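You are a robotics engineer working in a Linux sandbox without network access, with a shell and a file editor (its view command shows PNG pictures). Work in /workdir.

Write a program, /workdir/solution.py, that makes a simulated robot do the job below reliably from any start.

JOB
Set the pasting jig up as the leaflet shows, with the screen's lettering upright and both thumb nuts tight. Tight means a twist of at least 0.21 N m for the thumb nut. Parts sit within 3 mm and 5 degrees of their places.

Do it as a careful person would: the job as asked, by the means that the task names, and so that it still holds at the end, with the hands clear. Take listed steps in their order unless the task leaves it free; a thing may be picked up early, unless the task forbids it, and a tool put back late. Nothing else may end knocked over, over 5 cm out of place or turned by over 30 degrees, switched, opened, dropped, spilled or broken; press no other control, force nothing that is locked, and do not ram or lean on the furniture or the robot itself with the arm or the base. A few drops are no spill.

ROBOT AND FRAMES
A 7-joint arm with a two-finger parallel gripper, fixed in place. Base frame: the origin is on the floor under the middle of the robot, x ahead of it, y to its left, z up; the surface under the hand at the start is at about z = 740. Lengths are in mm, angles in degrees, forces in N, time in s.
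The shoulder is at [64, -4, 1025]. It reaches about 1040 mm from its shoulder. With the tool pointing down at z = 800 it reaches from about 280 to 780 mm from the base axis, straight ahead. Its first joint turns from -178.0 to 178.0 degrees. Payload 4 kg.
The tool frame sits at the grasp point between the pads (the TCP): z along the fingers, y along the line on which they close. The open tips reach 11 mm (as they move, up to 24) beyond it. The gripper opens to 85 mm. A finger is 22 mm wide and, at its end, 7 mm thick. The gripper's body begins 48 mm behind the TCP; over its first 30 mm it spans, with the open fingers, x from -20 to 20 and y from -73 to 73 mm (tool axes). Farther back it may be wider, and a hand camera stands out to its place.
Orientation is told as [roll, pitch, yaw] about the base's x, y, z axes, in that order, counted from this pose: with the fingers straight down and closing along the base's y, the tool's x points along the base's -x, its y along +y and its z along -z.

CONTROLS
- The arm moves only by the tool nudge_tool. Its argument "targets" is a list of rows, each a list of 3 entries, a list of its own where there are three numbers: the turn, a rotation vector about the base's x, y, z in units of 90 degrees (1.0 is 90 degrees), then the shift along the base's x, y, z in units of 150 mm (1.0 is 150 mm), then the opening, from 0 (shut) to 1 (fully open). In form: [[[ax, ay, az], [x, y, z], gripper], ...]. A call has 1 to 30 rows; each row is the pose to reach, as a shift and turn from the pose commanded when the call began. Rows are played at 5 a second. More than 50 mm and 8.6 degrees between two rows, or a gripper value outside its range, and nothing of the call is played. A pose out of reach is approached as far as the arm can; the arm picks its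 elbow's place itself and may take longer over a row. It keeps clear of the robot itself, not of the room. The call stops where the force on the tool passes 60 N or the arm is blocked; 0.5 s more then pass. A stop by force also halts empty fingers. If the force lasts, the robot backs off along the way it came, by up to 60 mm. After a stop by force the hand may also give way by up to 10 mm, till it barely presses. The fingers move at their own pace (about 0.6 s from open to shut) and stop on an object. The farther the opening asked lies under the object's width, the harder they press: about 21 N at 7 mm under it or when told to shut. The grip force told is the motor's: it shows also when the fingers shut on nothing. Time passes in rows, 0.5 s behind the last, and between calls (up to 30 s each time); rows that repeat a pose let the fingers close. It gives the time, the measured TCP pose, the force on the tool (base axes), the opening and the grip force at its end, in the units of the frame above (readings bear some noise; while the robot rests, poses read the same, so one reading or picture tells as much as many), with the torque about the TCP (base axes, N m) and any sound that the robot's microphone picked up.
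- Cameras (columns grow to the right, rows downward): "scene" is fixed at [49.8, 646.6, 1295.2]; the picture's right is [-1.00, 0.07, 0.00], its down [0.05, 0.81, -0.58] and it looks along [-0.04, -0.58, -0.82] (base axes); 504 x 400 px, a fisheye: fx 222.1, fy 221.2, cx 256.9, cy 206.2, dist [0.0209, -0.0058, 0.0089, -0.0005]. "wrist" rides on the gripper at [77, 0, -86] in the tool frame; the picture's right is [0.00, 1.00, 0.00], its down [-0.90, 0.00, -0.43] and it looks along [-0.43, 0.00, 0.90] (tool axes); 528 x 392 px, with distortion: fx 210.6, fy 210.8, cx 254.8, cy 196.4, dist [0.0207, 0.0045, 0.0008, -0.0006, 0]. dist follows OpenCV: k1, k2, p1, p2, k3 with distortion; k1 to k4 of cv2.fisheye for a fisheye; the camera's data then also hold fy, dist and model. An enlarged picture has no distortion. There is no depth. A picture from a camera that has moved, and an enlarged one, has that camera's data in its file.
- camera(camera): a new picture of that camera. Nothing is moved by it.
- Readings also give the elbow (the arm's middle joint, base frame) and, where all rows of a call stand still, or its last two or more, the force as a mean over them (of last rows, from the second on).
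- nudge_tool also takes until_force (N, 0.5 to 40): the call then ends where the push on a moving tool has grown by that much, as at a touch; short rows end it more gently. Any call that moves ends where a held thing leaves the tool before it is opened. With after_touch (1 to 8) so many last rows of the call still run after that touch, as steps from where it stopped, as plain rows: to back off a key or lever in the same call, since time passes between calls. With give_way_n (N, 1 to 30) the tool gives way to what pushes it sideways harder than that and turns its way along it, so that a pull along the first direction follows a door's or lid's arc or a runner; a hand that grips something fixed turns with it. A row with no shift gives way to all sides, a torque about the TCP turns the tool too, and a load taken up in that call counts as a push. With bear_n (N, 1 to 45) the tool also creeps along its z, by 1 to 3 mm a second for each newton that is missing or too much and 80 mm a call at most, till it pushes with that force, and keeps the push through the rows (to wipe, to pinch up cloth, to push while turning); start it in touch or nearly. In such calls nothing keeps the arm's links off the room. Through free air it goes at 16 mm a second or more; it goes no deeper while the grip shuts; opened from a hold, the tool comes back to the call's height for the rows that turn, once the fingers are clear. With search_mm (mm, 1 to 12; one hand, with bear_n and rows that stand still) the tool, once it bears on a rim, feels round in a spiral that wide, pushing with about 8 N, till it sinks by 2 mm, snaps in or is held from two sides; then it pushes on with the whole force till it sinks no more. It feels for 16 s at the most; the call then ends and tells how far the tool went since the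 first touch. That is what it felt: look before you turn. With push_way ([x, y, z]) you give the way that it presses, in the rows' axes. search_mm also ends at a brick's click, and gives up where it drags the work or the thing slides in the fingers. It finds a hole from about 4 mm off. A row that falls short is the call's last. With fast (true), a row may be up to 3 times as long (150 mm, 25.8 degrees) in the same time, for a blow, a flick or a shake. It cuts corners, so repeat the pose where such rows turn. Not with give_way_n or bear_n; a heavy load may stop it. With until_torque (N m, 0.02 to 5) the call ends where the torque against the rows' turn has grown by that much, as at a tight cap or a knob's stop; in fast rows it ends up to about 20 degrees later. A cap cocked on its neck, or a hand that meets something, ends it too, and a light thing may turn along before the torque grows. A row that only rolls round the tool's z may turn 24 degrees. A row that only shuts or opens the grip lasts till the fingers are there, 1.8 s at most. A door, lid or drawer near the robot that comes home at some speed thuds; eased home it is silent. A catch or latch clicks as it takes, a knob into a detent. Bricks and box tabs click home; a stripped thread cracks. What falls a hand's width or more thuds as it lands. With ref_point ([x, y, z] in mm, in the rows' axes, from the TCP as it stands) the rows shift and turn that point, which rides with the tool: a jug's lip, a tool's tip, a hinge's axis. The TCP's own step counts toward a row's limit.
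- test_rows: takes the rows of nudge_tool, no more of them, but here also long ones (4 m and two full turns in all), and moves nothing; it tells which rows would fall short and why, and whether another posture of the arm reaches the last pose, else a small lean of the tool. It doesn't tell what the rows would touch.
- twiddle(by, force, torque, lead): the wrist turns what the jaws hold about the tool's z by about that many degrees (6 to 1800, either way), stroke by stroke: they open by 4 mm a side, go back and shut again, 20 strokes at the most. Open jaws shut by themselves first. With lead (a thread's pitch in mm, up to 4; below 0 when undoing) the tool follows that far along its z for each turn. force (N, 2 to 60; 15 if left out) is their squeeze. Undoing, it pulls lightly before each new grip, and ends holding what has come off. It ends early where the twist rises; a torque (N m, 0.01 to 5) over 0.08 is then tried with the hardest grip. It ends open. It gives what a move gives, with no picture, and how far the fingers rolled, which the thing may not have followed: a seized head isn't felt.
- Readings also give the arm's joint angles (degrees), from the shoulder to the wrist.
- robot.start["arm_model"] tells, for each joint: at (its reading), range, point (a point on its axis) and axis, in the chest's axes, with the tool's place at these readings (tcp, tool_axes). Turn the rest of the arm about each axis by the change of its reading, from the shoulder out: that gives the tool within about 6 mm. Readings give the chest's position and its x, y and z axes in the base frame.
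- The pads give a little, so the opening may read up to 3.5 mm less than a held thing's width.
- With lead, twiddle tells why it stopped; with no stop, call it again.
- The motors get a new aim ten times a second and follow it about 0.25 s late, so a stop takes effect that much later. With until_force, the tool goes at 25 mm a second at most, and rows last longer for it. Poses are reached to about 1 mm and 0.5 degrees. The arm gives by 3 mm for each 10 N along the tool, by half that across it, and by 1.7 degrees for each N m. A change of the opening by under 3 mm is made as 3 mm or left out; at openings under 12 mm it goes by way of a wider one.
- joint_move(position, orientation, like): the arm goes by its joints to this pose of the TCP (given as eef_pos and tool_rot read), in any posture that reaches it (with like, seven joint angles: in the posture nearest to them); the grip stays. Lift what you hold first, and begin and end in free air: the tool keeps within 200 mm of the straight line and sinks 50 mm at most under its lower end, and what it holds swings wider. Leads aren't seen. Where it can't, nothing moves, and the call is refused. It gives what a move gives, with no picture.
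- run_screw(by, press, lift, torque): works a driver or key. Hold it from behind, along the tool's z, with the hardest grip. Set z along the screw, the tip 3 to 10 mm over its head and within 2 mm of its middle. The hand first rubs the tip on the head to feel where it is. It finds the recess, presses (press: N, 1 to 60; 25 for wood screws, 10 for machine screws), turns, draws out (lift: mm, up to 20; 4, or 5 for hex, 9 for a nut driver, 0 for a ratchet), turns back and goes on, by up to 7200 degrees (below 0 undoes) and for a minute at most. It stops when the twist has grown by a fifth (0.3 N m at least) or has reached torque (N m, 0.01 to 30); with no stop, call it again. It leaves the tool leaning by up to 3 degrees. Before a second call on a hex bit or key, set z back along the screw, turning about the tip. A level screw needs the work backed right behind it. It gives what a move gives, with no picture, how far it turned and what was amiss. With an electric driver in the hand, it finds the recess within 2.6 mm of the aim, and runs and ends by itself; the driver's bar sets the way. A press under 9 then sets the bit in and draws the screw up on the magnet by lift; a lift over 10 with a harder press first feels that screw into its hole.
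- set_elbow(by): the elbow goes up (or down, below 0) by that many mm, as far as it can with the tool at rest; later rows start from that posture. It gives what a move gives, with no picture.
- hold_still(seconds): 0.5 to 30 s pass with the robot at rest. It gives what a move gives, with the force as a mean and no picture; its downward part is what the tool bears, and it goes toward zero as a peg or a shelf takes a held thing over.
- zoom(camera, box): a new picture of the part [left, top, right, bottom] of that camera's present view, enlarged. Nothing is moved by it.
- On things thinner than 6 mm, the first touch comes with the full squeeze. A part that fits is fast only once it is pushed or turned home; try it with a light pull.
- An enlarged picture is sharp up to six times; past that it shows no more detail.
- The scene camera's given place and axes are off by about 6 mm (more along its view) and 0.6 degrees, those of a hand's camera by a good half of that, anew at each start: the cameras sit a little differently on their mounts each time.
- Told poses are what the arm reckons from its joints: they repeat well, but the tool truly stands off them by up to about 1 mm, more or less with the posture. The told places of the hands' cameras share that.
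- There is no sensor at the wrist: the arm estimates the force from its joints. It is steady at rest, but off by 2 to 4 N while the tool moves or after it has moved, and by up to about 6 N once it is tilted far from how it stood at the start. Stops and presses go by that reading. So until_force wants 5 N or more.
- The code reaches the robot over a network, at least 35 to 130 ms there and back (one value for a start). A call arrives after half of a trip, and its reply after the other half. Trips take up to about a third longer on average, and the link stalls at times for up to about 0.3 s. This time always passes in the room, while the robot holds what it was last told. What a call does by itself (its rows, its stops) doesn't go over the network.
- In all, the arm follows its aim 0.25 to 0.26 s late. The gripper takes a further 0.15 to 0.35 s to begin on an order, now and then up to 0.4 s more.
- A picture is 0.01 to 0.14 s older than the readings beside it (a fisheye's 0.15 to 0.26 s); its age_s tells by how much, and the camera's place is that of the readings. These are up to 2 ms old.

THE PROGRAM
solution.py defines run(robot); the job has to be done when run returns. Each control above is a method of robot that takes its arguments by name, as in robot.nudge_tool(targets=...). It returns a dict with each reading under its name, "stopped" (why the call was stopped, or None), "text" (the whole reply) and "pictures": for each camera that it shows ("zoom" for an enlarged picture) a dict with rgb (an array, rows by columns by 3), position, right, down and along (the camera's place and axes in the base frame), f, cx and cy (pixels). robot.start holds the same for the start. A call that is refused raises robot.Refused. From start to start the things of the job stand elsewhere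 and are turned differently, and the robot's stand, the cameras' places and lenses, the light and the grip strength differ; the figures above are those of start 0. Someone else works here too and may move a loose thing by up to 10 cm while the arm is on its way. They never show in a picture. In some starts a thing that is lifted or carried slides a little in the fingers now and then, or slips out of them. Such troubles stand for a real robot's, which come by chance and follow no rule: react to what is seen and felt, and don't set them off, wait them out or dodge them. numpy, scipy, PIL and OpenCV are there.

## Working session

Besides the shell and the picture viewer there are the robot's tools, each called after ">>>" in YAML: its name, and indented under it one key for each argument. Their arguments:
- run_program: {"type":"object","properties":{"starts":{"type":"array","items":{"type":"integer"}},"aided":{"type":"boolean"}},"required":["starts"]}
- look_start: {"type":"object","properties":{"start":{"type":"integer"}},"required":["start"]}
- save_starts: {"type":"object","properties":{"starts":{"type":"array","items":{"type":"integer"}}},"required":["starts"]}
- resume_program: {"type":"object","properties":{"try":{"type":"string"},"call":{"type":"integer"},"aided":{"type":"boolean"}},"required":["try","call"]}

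Start 0 reads:
t: 0.0
eef_pos: [360.6, 352.8, 1020.4]
tool_rot: [0.1, 0.0, 0.0]
ft_force: [0.0, 0.0, 0.0]
wrist_torque: [0.0, 0.0, 0.0]
gripper_width: 85.2
finger_force: 0.0
joint angles: [44.6, 22.7, -7.1, 82.9, 2.8, 74.5, 128.0]
elbow: [179.1, 110.0, 1413.1]
chest position: [-0.0, -0.1, 1025.0]
chest axes: [[1.0, -0.0004, 0.0], [0.0004, 1.0, 0.0], [0.0, 0.0, 1.0]]
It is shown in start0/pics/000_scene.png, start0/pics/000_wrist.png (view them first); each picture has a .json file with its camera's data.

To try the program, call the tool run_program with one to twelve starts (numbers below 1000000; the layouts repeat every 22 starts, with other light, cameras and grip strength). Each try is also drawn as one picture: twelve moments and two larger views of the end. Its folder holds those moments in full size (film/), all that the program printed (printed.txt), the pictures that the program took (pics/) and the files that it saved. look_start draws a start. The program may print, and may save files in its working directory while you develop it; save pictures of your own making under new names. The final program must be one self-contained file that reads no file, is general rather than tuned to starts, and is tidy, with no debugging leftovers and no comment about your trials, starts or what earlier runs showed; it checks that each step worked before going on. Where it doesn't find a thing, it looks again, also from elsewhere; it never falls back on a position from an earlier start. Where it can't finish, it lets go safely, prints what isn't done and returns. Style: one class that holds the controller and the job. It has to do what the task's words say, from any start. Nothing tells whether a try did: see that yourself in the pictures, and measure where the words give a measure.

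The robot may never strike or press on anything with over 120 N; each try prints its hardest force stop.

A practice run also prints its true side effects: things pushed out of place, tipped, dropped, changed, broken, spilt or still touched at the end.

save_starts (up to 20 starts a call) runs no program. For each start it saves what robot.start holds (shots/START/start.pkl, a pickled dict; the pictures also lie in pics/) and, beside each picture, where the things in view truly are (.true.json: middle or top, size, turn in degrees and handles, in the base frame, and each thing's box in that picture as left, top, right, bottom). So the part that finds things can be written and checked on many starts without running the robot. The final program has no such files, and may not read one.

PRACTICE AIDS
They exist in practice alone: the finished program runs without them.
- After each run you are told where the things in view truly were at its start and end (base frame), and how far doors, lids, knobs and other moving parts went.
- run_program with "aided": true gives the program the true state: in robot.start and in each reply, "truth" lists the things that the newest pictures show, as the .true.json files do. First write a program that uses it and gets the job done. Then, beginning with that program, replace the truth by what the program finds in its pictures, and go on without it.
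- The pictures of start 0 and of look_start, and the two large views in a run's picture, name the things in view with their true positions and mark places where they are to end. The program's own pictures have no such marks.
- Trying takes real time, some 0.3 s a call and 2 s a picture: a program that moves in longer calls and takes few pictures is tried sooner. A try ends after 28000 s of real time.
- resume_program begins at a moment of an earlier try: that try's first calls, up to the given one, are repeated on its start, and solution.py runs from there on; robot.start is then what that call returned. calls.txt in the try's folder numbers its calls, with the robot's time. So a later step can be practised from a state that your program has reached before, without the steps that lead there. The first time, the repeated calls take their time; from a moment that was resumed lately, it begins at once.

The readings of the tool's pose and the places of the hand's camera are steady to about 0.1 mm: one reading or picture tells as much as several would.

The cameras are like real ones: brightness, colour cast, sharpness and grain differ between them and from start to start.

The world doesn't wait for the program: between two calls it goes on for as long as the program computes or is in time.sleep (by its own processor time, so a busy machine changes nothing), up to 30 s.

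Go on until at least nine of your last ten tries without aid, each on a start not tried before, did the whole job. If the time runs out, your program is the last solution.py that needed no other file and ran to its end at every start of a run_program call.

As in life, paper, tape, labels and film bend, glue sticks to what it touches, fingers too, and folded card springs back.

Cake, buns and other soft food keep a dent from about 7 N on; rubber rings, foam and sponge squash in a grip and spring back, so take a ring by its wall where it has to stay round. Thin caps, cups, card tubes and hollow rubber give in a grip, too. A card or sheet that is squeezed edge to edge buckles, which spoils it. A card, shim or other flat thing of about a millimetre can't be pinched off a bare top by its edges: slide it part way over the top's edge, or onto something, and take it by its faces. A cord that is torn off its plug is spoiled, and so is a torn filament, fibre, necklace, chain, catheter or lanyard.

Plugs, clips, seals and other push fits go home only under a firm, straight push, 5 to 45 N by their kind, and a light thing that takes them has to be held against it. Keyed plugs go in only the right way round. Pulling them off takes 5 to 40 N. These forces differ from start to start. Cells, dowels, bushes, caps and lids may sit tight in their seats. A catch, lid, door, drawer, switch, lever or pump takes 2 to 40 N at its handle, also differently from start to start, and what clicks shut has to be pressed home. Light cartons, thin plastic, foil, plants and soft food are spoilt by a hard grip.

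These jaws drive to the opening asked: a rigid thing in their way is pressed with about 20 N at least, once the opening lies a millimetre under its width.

```bash
cd /workdir; ls -laR . | head -50; cat start0/pics/*.json; nproc; free -g; python3 -c "import cv2, scipy, numpy; print(cv2.__version__, scipy.__version__, numpy.__version__)"; pip list 2>/dev/null
```

```text
.:
total 16
drwxr-xr-x  4 agent agent 4096 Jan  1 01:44 .
drwxr-xr-x 22 root  root  4096 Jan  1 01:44 ..
drwxr-xr-x  2 agent agent 4096 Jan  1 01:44 pics
drwxr-xr-x  3 agent agent 4096 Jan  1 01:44 start0

./pics:
total 8
drwxr-xr-x 2 agent agent 4096 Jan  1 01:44 .
drwxr-xr-x 4 agent agent 4096 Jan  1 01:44 ..

./start0:
total 12
drwxr-xr-x 3 agent agent 4096 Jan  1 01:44 .
drwxr-xr-x 4 agent agent 4096 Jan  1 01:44 ..
drwxr-xr-x 2 agent agent 4096 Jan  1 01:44 pics

./start0/pics:
total 576
drwxr-xr-x 2 agent agent   4096 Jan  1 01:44 .
drwxr-xr-x 3 agent agent   4096 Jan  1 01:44 ..
-rw-r--r-- 1 agent agent    270 Jan  1  1970 000_scene.json
-rw-r--r-- 1 agent agent 299093 Jan  1  1970 000_scene.png
-rw-r--r-- 1 agent agent    273 Jan  1  1970 000_wrist.json
-rw-r--r-- 1 agent agent 269772 Jan  1  1970 000_wrist.png
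{"position": [49.8, 646.6, 1295.2], "right": [-0.9979, 0.065, 0.0], "down": [0.0531, 0.8149, -0.5771], "along": [-0.0375, -0.5759, -0.8167], "f": 222.1, "cx": 256.9, "cy": 206.2, "fy": 221.2, "dist": [0.0209, -0.0058, 0.0089, -0.0005], "model": "fisheye", "age_s": 0.18}{"position": [283.1, 351.6, 1106.4], "right": [0.0006, 1.0, -0.0002], "down": [0.9021, -0.0005, 0.4314], "along": [0.4314, -0.0004, -0.9021], "f": 210.6, "cx": 254.8, "cy": 196.4, "fy": 210.8, "dist": [0.0207, 0.0045, 0.0008, -0.0006, 0], "model": "radial", "age_s": 0.034}2
               total        used        free      shared  buff/cache   available
Mem:               3           0           3           0           0           3
Swap:              0           0           0
4.12.0 1.16.1 2.3.5
```

View /workdir/start0/pics/000_scene.png

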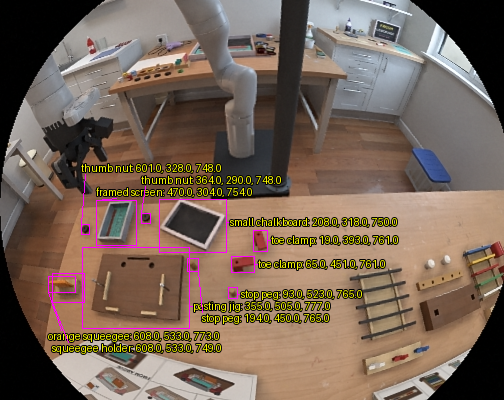

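View /workdir/start0/pics/000_wrist.png

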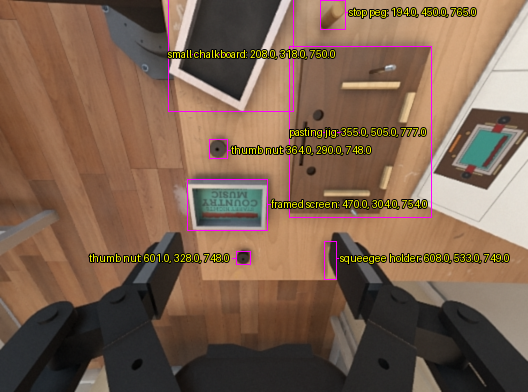

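>>> save_starts:
  starts: [0,1,2,3,4,5,6,7,8,9,10,11,12,13,14,15,16,17,18,19]

```text
shots/0: start.pkl, pics/000_scene.true.json, pics/000_wrist.true.json
shots/1: start.pkl, pics/000_scene.true.json, pics/000_wrist.true.json
shots/2: start.pkl, pics/000_scene.true.json, pics/000_wrist.true.json
shots/3: start.pkl, pics/000_scene.true.json, pics/000_wrist.true.json
shots/4: start.pkl, pics/000_scene.true.json, pics/000_wrist.true.json
shots/5: start.pkl, pics/000_scene.true.json, pics/000_wrist.true.json
shots/6: start.pkl, pics/000_scene.true.json, pics/000_wrist.true.json
shots/7: start.pkl, pics/000_scene.true.json, pics/000_wrist.true.json
shots/8: start.pkl, pics/000_scene.true.json, pics/000_wrist.true.json
shots/9: start.pkl, pics/000_scene.true.json, pics/000_wrist.true.json
shots/10: start.pkl, pics/000_scene.true.json, pics/000_wrist.true.json
shots/11: start.pkl, pics/000_scene.true.json, pics/000_wrist.true.json
shots/12: start.pkl, pics/000_scene.true.json, pics/000_wrist.true.json
shots/13: start.pkl, pics/000_scene.true.json, pics/000_wrist.true.json
shots/14: start.pkl, pics/000_scene.true.json, pics/000_wrist.true.json
shots/15: start.pkl, pics/000_scene.true.json, pics/000_wrist.true.json
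shots/16: start.pkl, pics/000_scene.true.json, pics/000_wrist.true.json
shots/17: start.pkl, pics/000_scene.true.json, pics/000_wrist.true.json
shots/18: start.pkl, pics/000_scene.true.json, pics/000_wrist.true.json
shots/19: start.pkl, pics/000_scene.true.json, pics/000_wrist.true.json
```

>>> look_start:
  start: 1

```text
t: 0.0
eef_pos: [450.4, -92.4, 1038.3]
tool_rot: [0.0, 0.0, 0.0]
ft_force: [0.0, 0.0, 0.0]
wrist_torque: [0.0, 0.0, 0.0]
gripper_width: 85.2
finger_force: 0.0
joint angles: [18.1, 15.4, 41.3, 93.4, -10.5, 75.2, -155.1]
elbow: [171.9, 29.0, 1429.1]
chest position: [-0.0, 0.1, 1024.8]
chest axes: [[1.0, 0.0, 0.0], [0.0, 1.0, 0.0], [0.0, 0.0, 1.0]]
pictures: runs/002_start1/pics/000_scene.png, runs/002_start1/pics/000_wrist.png
```

```bash
cd /workdir; ls shots/0 shots/0/pics; cat shots/0/pics/000_scene.true.json; echo; cat shots/0/pics/000_wrist.true.json; python3 -c "
import pickle
d=pickle.load(open('shots/0/start.pkl','rb'))
for k,v in d.items():
    if k=='pictures':
        for c,p in v.items(): print(c,{a:(b if a!='rgb' else b.shape) for a,b in p.items()})
    else: print(k,v)
"
```

```text
shots/0:
pics
start.pkl

shots/0/pics:
000_scene.json
000_scene.png
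000_scene.true.json
000_wrist.json
000_wrist.png
000_wrist.true.json
{"time_s": 0.0, "things": [{"name": "pasting jig", "centre": [355.0, 505.0, 777.0], "size": [260.0, 170.0, 74.0], "yaw": 0.0, "tilt": 0, "foot_top_z": [740.0, 814.0], "box": [82, 247, 189, 328]}, {"name": "small chalkboard", "centre": [208.0, 318.0, 750.0], "size": [160.0, 115.0, 20.0], "yaw": 154.0, "tilt": 0, "foot_top_z": [740.0, 760.0], "box": [159, 199, 226, 252]}, {"name": "framed screen", "centre": [470.0, 304.0, 754.0], "size": [139.0, 94.0, 28.0], "yaw": -91.0, "tilt": 0, "foot_top_z": [740.0, 768.0], "box": [96, 200, 136, 245]}, {"name": "toe clamp", "centre": [65.0, 451.0, 761.0], "size": [53.0, 22.0, 42.0], "yaw": -173.0, "tilt": 0, "foot_top_z": [740.0, 782.0], "box": [231, 256, 254, 272]}, {"name": "stop peg", "centre": [93.0, 523.0, 765.0], "size": [16.0, 16.0, 50.0], "yaw": -34.0, "tilt": 0, "foot_top_z": [740.0, 790.0], "box": [228, 287, 237, 298]}, {"name": "toe clamp", "centre": [19.0, 393.0, 761.0], "size": [53.0, 22.0, 42.0], "yaw": 102.0, "tilt": 0, "foot_top_z": [740.0, 782.0], "box": [253, 230, 267, 251]}, {"name": "stop peg", "centre": [194.0, 450.0, 765.0], "size": [16.0, 16.0, 50.0], "yaw": 38.0, "tilt": 0, "foot_top_z": [740.0, 790.0], "box": [187, 258, 198, 271]}, {"name": "orange squeegee", "centre": [608.0, 533.0, 773.0], "size": [70.0, 9.0, 56.0], "yaw": 7.0, "tilt": 0, "foot_top_z": [745.0, 801.0], "box": [48, 276, 75, 292]}, {"name": "thumb nut", "centre": [364.0, 290.0, 748.0], "size": [29.0, 28.0, 16.0], "yaw": -20.0, "tilt": 0, "foot_top_z": [740.0, 756.0], "box": [141, 213, 150, 223]}, {"name": "thumb nut", "centre": [601.0, 328.0, 748.0], "size": [29.0, 28.0, 16.0], "yaw": 107.0, "tilt": 0, "foot_top_z": [740.0, 756.0], "box": [81, 224, 89, 234]}, {"name": "squeegee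 holder", "centre": [608.0, 533.0, 749.0], "size": [90.0, 44.0, 19.0], "yaw": 7.0, "tilt": 0, "foot_top_z": [740.0, 759.0], "box": [52, 273, 84, 302]}]}
{"time_s": 0.0, "things": [{"name": "pasting jig", "centre": [355.0, 505.0, 777.0], "size": [260.0, 170.0, 74.0], "yaw": 0.0, "tilt": 0, "foot_top_z": [740.0, 814.0], "box": [289, 46, 431, 217]}, {"name": "small chalkboard", "centre": [208.0, 318.0, 750.0], "size": [160.0, 115.0, 20.0], "yaw": 154.0, "tilt": 0, "foot_top_z": [740.0, 760.0], "box": [168, -5, 293, 111]}, {"name": "framed screen", "centre": [470.0, 304.0, 754.0], "size": [139.0, 94.0, 28.0], "yaw": -91.0, "tilt": 0, "foot_top_z": [740.0, 768.0], "box": [187, 179, 267, 230]}, {"name": "toe clamp", "centre": [65.0, 451.0, 761.0], "size": [53.0, 22.0, 42.0], "yaw": -173.0, "tilt": 0, "foot_top_z": [740.0, 782.0]}, {"name": "stop peg", "centre": [93.0, 523.0, 765.0], "size": [16.0, 16.0, 50.0], "yaw": -34.0, "tilt": 0, "foot_top_z": [740.0, 790.0]}, {"name": "toe clamp", "centre": [19.0, 393.0, 761.0], "size": [53.0, 22.0, 42.0], "yaw": 102.0, "tilt": 0, "foot_top_z": [740.0, 782.0]}, {"name": "stop peg", "centre": [194.0, 450.0, 765.0], "size": [16.0, 16.0, 50.0], "yaw": 38.0, "tilt": 0, "foot_top_z": [740.0, 790.0], "box": [320, 0, 345, 29]}, {"name": "orange squeegee", "centre": [608.0, 533.0, 773.0], "size": [70.0, 9.0, 56.0], "yaw": 7.0, "tilt": 0, "foot_top_z": [745.0, 801.0]}, {"name": "thumb nut", "centre": [364.0, 290.0, 748.0], "size": [29.0, 28.0, 16.0], "yaw": -20.0, "tilt": 0, "foot_top_z": [740.0, 756.0], "box": [209, 139, 227, 158]}, {"name": "thumb nut", "centre": [601.0, 328.0, 748.0], "size": [29.0, 28.0, 16.0], "yaw": 107.0, "tilt": 0, "foot_top_z": [740.0, 756.0], "box": [236, 251, 250, 264]}, {"name": "squeegee holder", "centre": [608.0, 533.0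, 749.0], "size": [90.0, 44.0, 19.0], "yaw": 7.0, "tilt": 0, "foot_top_z": [740.0, 759.0], "box": [324, 241, 336, 279]}]}stopped None
text t: 0.0
eef_pos: [360.6, 352.8, 1020.4]
tool_rot: [0.1, 0.0, 0.0]
ft_force: [0.0, 0.0, 0.0]
wrist_torque: [0.0, 0.0, 0.0]
gripper_width: 85.2
finger_force: 0.0
joint angles: [44.6, 22.7, -7.1, 82.9, 2.8, 74.5, 128.0]
elbow: [179.1, 110.0, 1413.1]
chest position: [-0.0, -0.1, 1025.0]
chest axes: [[1.0, -0.0004, 0.0], [0.0004, 1.0, 0.0], [0.0, 0.0, 1.0]]
t 0.0
eef_pos [360.6, 352.8, 1020.4]
tool_rot [0.1, 0.0, 0.0]
ft_force [0.0, 0.0, 0.0]
wrist_torque [0.0, 0.0, 0.0]
gripper_width 85.2
finger_force 0.0
joint angles [44.6, 22.7, -7.1, 82.9, 2.8, 74.5, 128.0]
elbow [179.1, 110.0, 1413.1]
chest position [-0.0, -0.1, 1025.0]
chest axes [[1.0, -0.0004, 0.0], [0.0004, 1.0, 0.0], [0.0, 0.0, 1.0]]
scene {'position': array([  49.8,  646.6, 1295.2]), 'right': array([-0.9979,  0.065 ,  0.    ]), 'down': array([ 0.0531,  0.8149, -0.5771]), 'along': array([-0.0375, -0.5759, -0.8167]), 'f': 222.1, 'cx': 256.9, 'cy': 206.2, 'fy': 221.2, 'dist': array([ 0.0209, -0.0058,  0.0089, -0.0005]), 'model': 'fisheye', 'age_s': 0.18, 'rgb': (400, 504, 3)}
wrist {'position': array([ 283.1,  351.6, 1106.4]), 'right': array([ 6.e-04,  1.e+00, -2.e-04]), 'down': array([ 9.021e-01, -5.000e-04,  4.314e-01]), 'along': array([ 4.314e-01, -4.000e-04, -9.021e-01]), 'f': 210.6, 'cx': 254.8, 'cy': 196.4, 'fy': 210.8, 'dist': array([ 0.0207,  0.0045,  0.0008, -0.0006,  0.    ]), 'model': 'radial', 'age_s': 0.034, 'rgb': (392, 528, 3)}
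arm_model {'at': [44.64, 22.7, -7.13, 82.94, 2.85, 74.46, 128.02], 'range': [[-175.0, 175.0], [-126.0, 126.0], [-175.0, 175.0], [2.0, 145.0], [-175.0, 175.0], [-117.0, 117.0], [-175.0, 175.0]], 'point': [[60.0, 0.0, -128.4], [63.8, -3.8, 0.0], [126.0, 48.7, 194.1], [178.8, 109.7, 388.5], [297.6, 271.9, 333.2], [360.3, 352.5, 305.0], [360.3, 352.8, 137.5]], 'axis': [[0.0, 0.0, 1.0], [-0.7026, 0.7116, 0.0], [-0.2746, -0.2711, -0.9226], [-0.7787, 0.6256, 0.0479], [-0.5936, -0.7593, 0.2666], [-0.7878, 0.6159, 0.0], [-0.0008, -0.001, 1.0]], 'slides': [False, False, False, False, False, False, False], 'tcp': [360.4, 352.9, -4.5], 'tool_axes': [[-1.0, 0.0001, -0.0008], [0.0, 1.0, 0.001], [0.0008, 0.001, -1.0]]}
```

```bash
cd /workdir; mkdir -p view; python3 -c "
import pickle, numpy as np, cv2
for g in range(0,20,6):
    ims=[]
    for i in range(g,min(g+6,20)):
        d=pickle.load(open(f'shots/{i}/start.pkl','rb'))
        a=d['pictures']['scene']['rgb']
        a=cv2.cvtColor(a,cv2.COLOR_RGB2BGR).copy()
        cv2.putText(a,str(i),(5,25),0,1,(0,255,255),2)
        ims.append(a)
    while len(ims)<6: ims.append(ims[0]*0)
    cv2.imwrite(f'view/sc{g}.png',np.vstack([np.hstack(ims[:3]),np.hstack(ims[3:])]))
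for i in range(20):
    d=pickle.load(open(f'shots/{i}/start.pkl','rb'))
    s=d['pictures']['scene']
    print(i,d['eef_pos'],d['tool_rot'],s['position'],s['along'],s['rgb'].shape,d['pictures']['wrist']['rgb'].shape,d['pictures']['wrist']['f'])
"
```

```text
0 [360.6, 352.8, 1020.4] [0.1, 0.0, 0.0] [  49.8  646.6 1295.2] [-0.0375 -0.5759 -0.8167] (400, 504, 3) (392, 528, 3) 210.6
1 [450.4, -92.4, 1038.3] [0.0, 0.0, 0.0] [ 223.1  646.7 1296.3] [ 0.5365 -0.5601 -0.6312] (400, 504, 3) (392, 528, 3) 210.6
2 [483.3, 93.2, 1024.6] [0.0, -0.1, 0.1] [ 402.4  495.  1298.2] [ 0.411  -0.8553 -0.3157] (400, 504, 3) (392, 528, 3) 210.6
3 [485.3, -83.0, 1027.6] [0.0, 0.0, 0.0] [ 400.4  494.5 1293.1] [ 0.0688 -0.9429 -0.3258] (400, 504, 3) (392, 528, 3) 210.6
4 [349.0, 299.4, 1059.4] [0.0, 0.0, 0.0] [ 223.5 -647.7 1455.9] [ 0.5905  0.4072 -0.6968] (400, 504, 3) (392, 528, 3) 210.6
5 [434.3, 152.3, 1078.1] [0.0, -0.1, -0.1] [ 219.1  649.7 1454.2] [-0.1506 -0.0526 -0.9872] (400, 504, 3) (392, 528, 3) 210.6
6 [276.7, 366.5, 1073.5] [0.0, 0.0, -0.1] [  51.8  646.2 1455.9] [ 0.3056 -0.6413 -0.7038] (400, 504, 3) (392, 528, 3) 210.6
7 [-74.0, 415.3, 1094.2] [0.0, 0.0, 0.0] [ 223.3 -496.8 1456.4] [ 0.5731  0.5492 -0.6082] (400, 504, 3) (392, 528, 3) 210.6
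8 [114.4, 449.7, 1056.7] [0.0, 0.0, 0.0] [ 222.8  497.8 1295.3] [ 0.4817 -0.3675 -0.7956] (400, 504, 3) (392, 528, 3) 210.6
9 [2.0, 459.8, 995.6] [0.0, 0.0, -0.1] [ 400.5  499.2 1449.2] [ 0.0833 -0.1318 -0.9878] (400, 504, 3) (392, 528, 3) 210.6
10 [150.5, 435.0, 1036.9] [0.1, 0.0, -0.1] [ 397.4 -646.1 1456.6] [-0.4505  0.6784 -0.5803] (400, 504, 3) (392, 528, 3) 210.6
11 [459.5, 222.7, 1001.4] [0.0, 0.0, 0.0] [  49.   648.3 1461.1] [-0.1853 -0.2986 -0.9362] (400, 504, 3) (392, 528, 3) 210.6
12 [334.1, -316.2, 1066.2] [0.0, 0.0, 0.0] [ 396.4  496.6 1456.9] [-0.616  -0.5788 -0.5344] (400, 504, 3) (392, 528, 3) 210.6
13 [453.4, 298.6, 1035.7] [0.0, 0.0, 0.0] [  51.   499.  1449.3] [ 0.1583 -0.1842 -0.9701] (400, 504, 3) (392, 528, 3) 210.6
14 [426.0, 173.2, 1094.3] [0.0, 0.0, -0.1] [ 402.5  498.1 1461.5] [ 0.4211 -0.3262 -0.8463] (400, 504, 3) (392, 528, 3) 210.6
15 [444.5, 117.0, 1097.9] [0.0, 0.0, -0.1] [  52.8  500.6 1454.9] [ 0.4833  0.0969 -0.8701] (400, 504, 3) (392, 528, 3) 210.6
16 [4.7, 445.2, 1067.2] [0.0, 0.1, 0.0] [ 403.1 -497.7 1455.6] [ 0.5287  0.3773 -0.7604] (400, 504, 3) (392, 528, 3) 210.6
17 [-17.8, 375.8, 1069.0] [0.0, 0.0, -0.1] [ 400.8  500.8 1454.2] [ 0.1366  0.1359 -0.9813] (400, 504, 3) (392, 528, 3) 210.6
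18 [407.6, -212.5, 1098.8] [0.1, -0.1, -0.1] [  53.  -645.8 1457.2] [ 0.5113  0.71   -0.4843] (400, 504, 3) (392, 528, 3) 210.6
19 [445.9, 110.8, 1093.1] [0.0, 0.0, 0.1] [ 224.4 -496.9 1457.9] [ 0.7587  0.5359 -0.3705] (400, 504, 3) (392, 528, 3) 210.6
```

View /workdir/view/sc0.png

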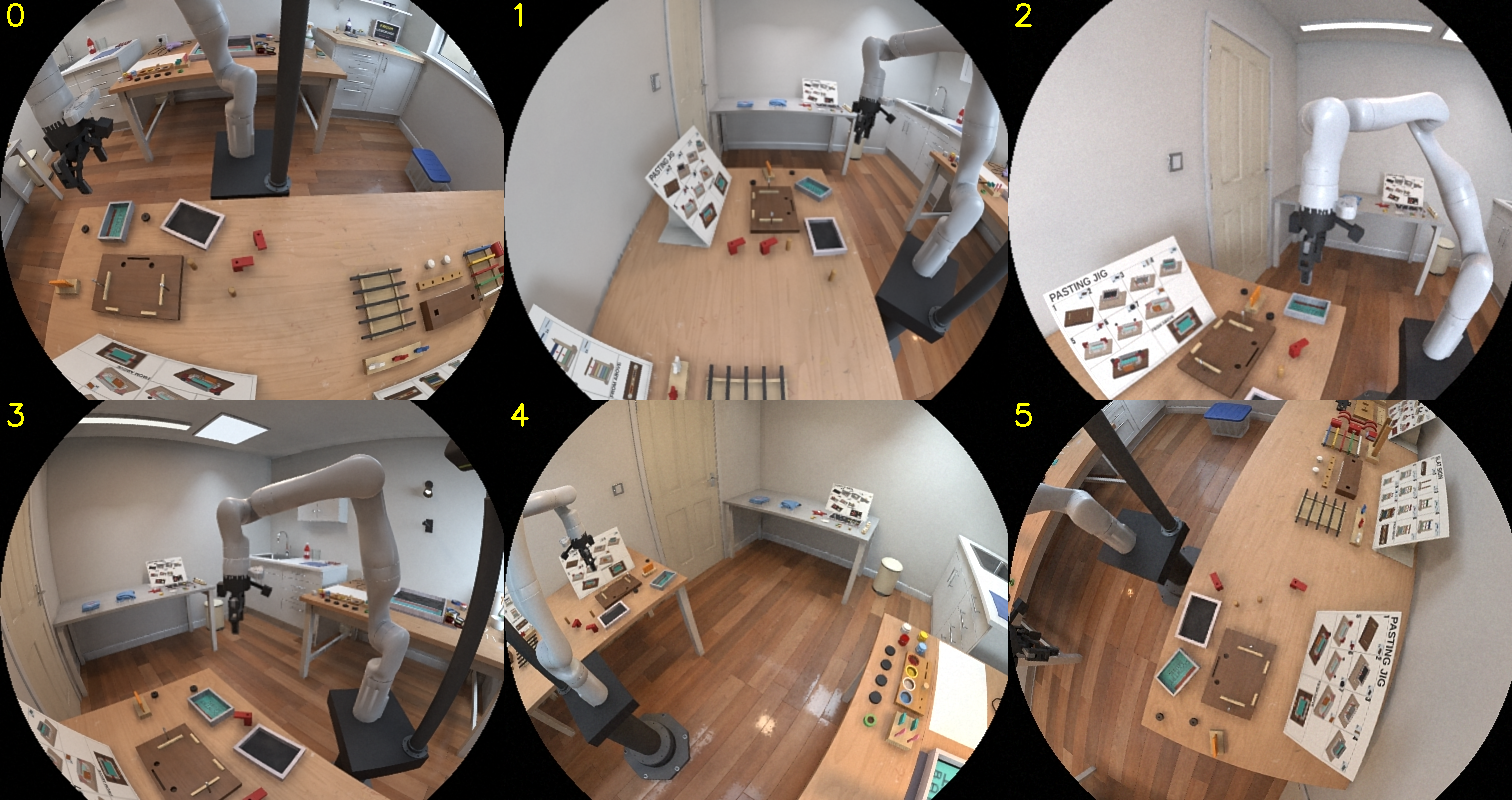

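View /workdir/view/sc6.png

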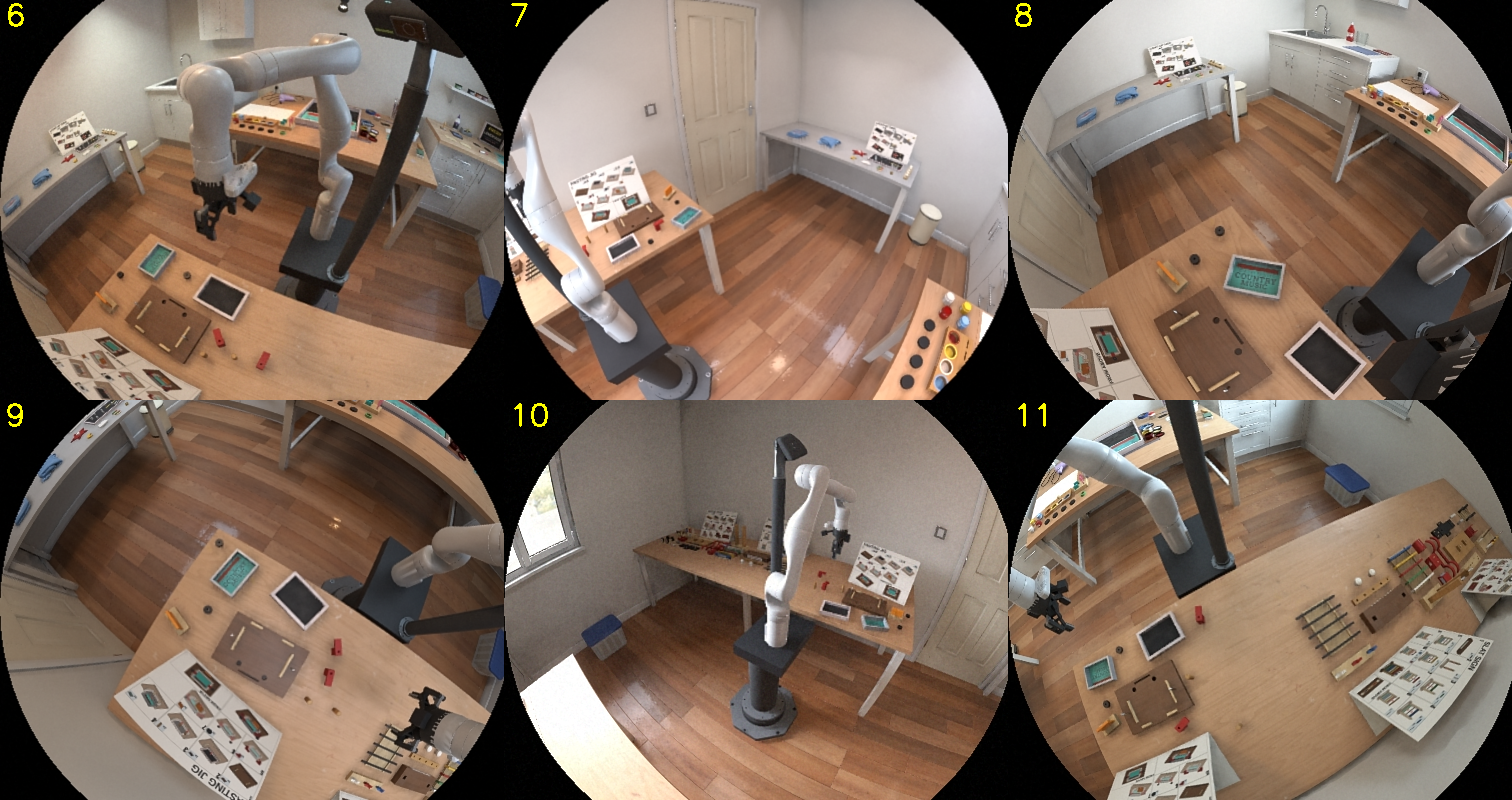

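View /workdir/view/sc12.png

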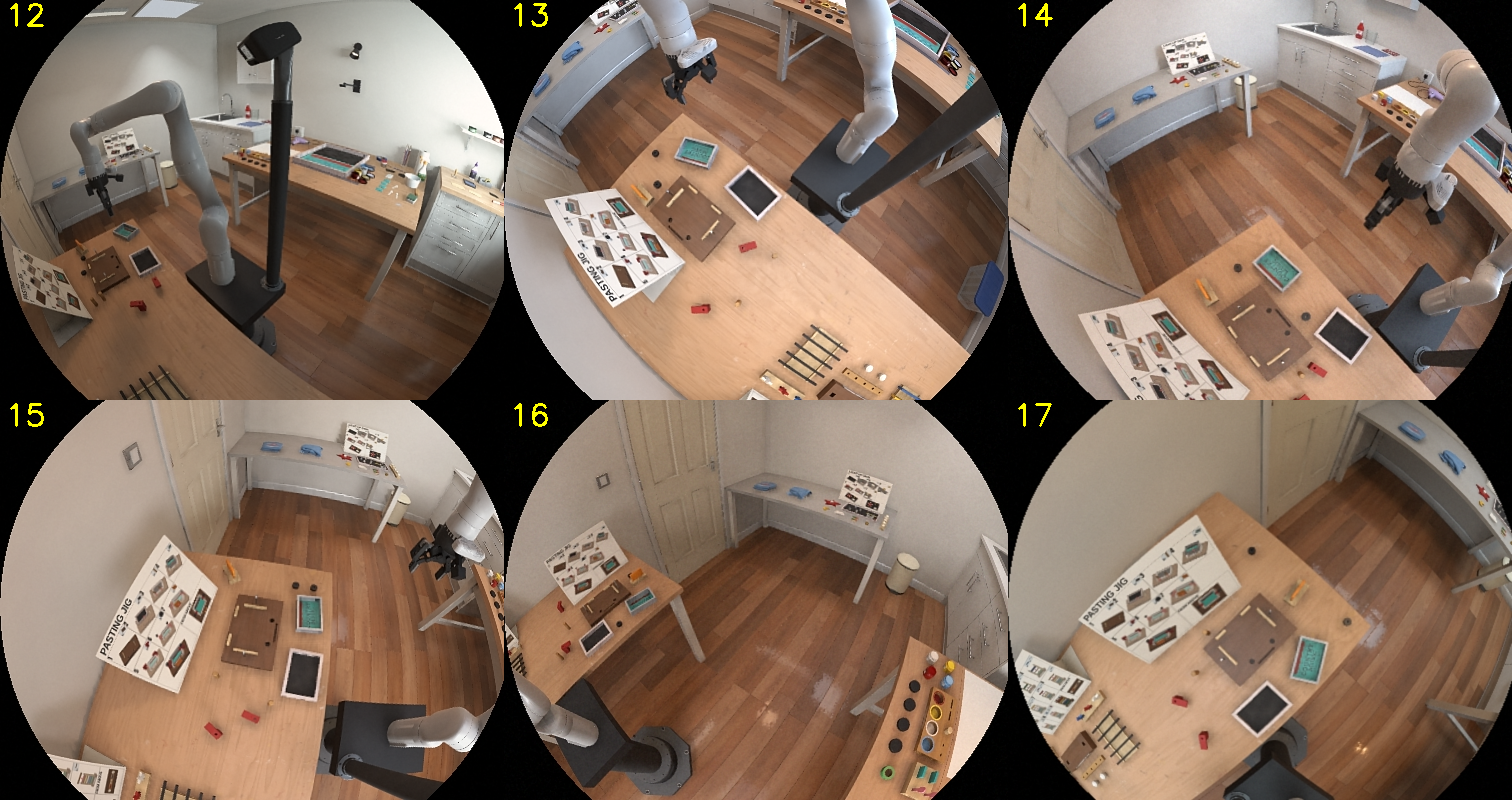

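>>> save_starts:
  starts: [20,21,22,23,24,25]

```text
shots/20: start.pkl, pics/000_scene.true.json, pics/000_wrist.true.json
shots/21: start.pkl, pics/000_scene.true.json, pics/000_wrist.true.json
shots/22: start.pkl, pics/000_scene.true.json, pics/000_wrist.true.json
shots/23: start.pkl, pics/000_scene.true.json, pics/000_wrist.true.json
shots/24: start.pkl, pics/000_scene.true.json, pics/000_wrist.true.json
shots/25: start.pkl, pics/000_scene.true.json, pics/000_wrist.true.json
```

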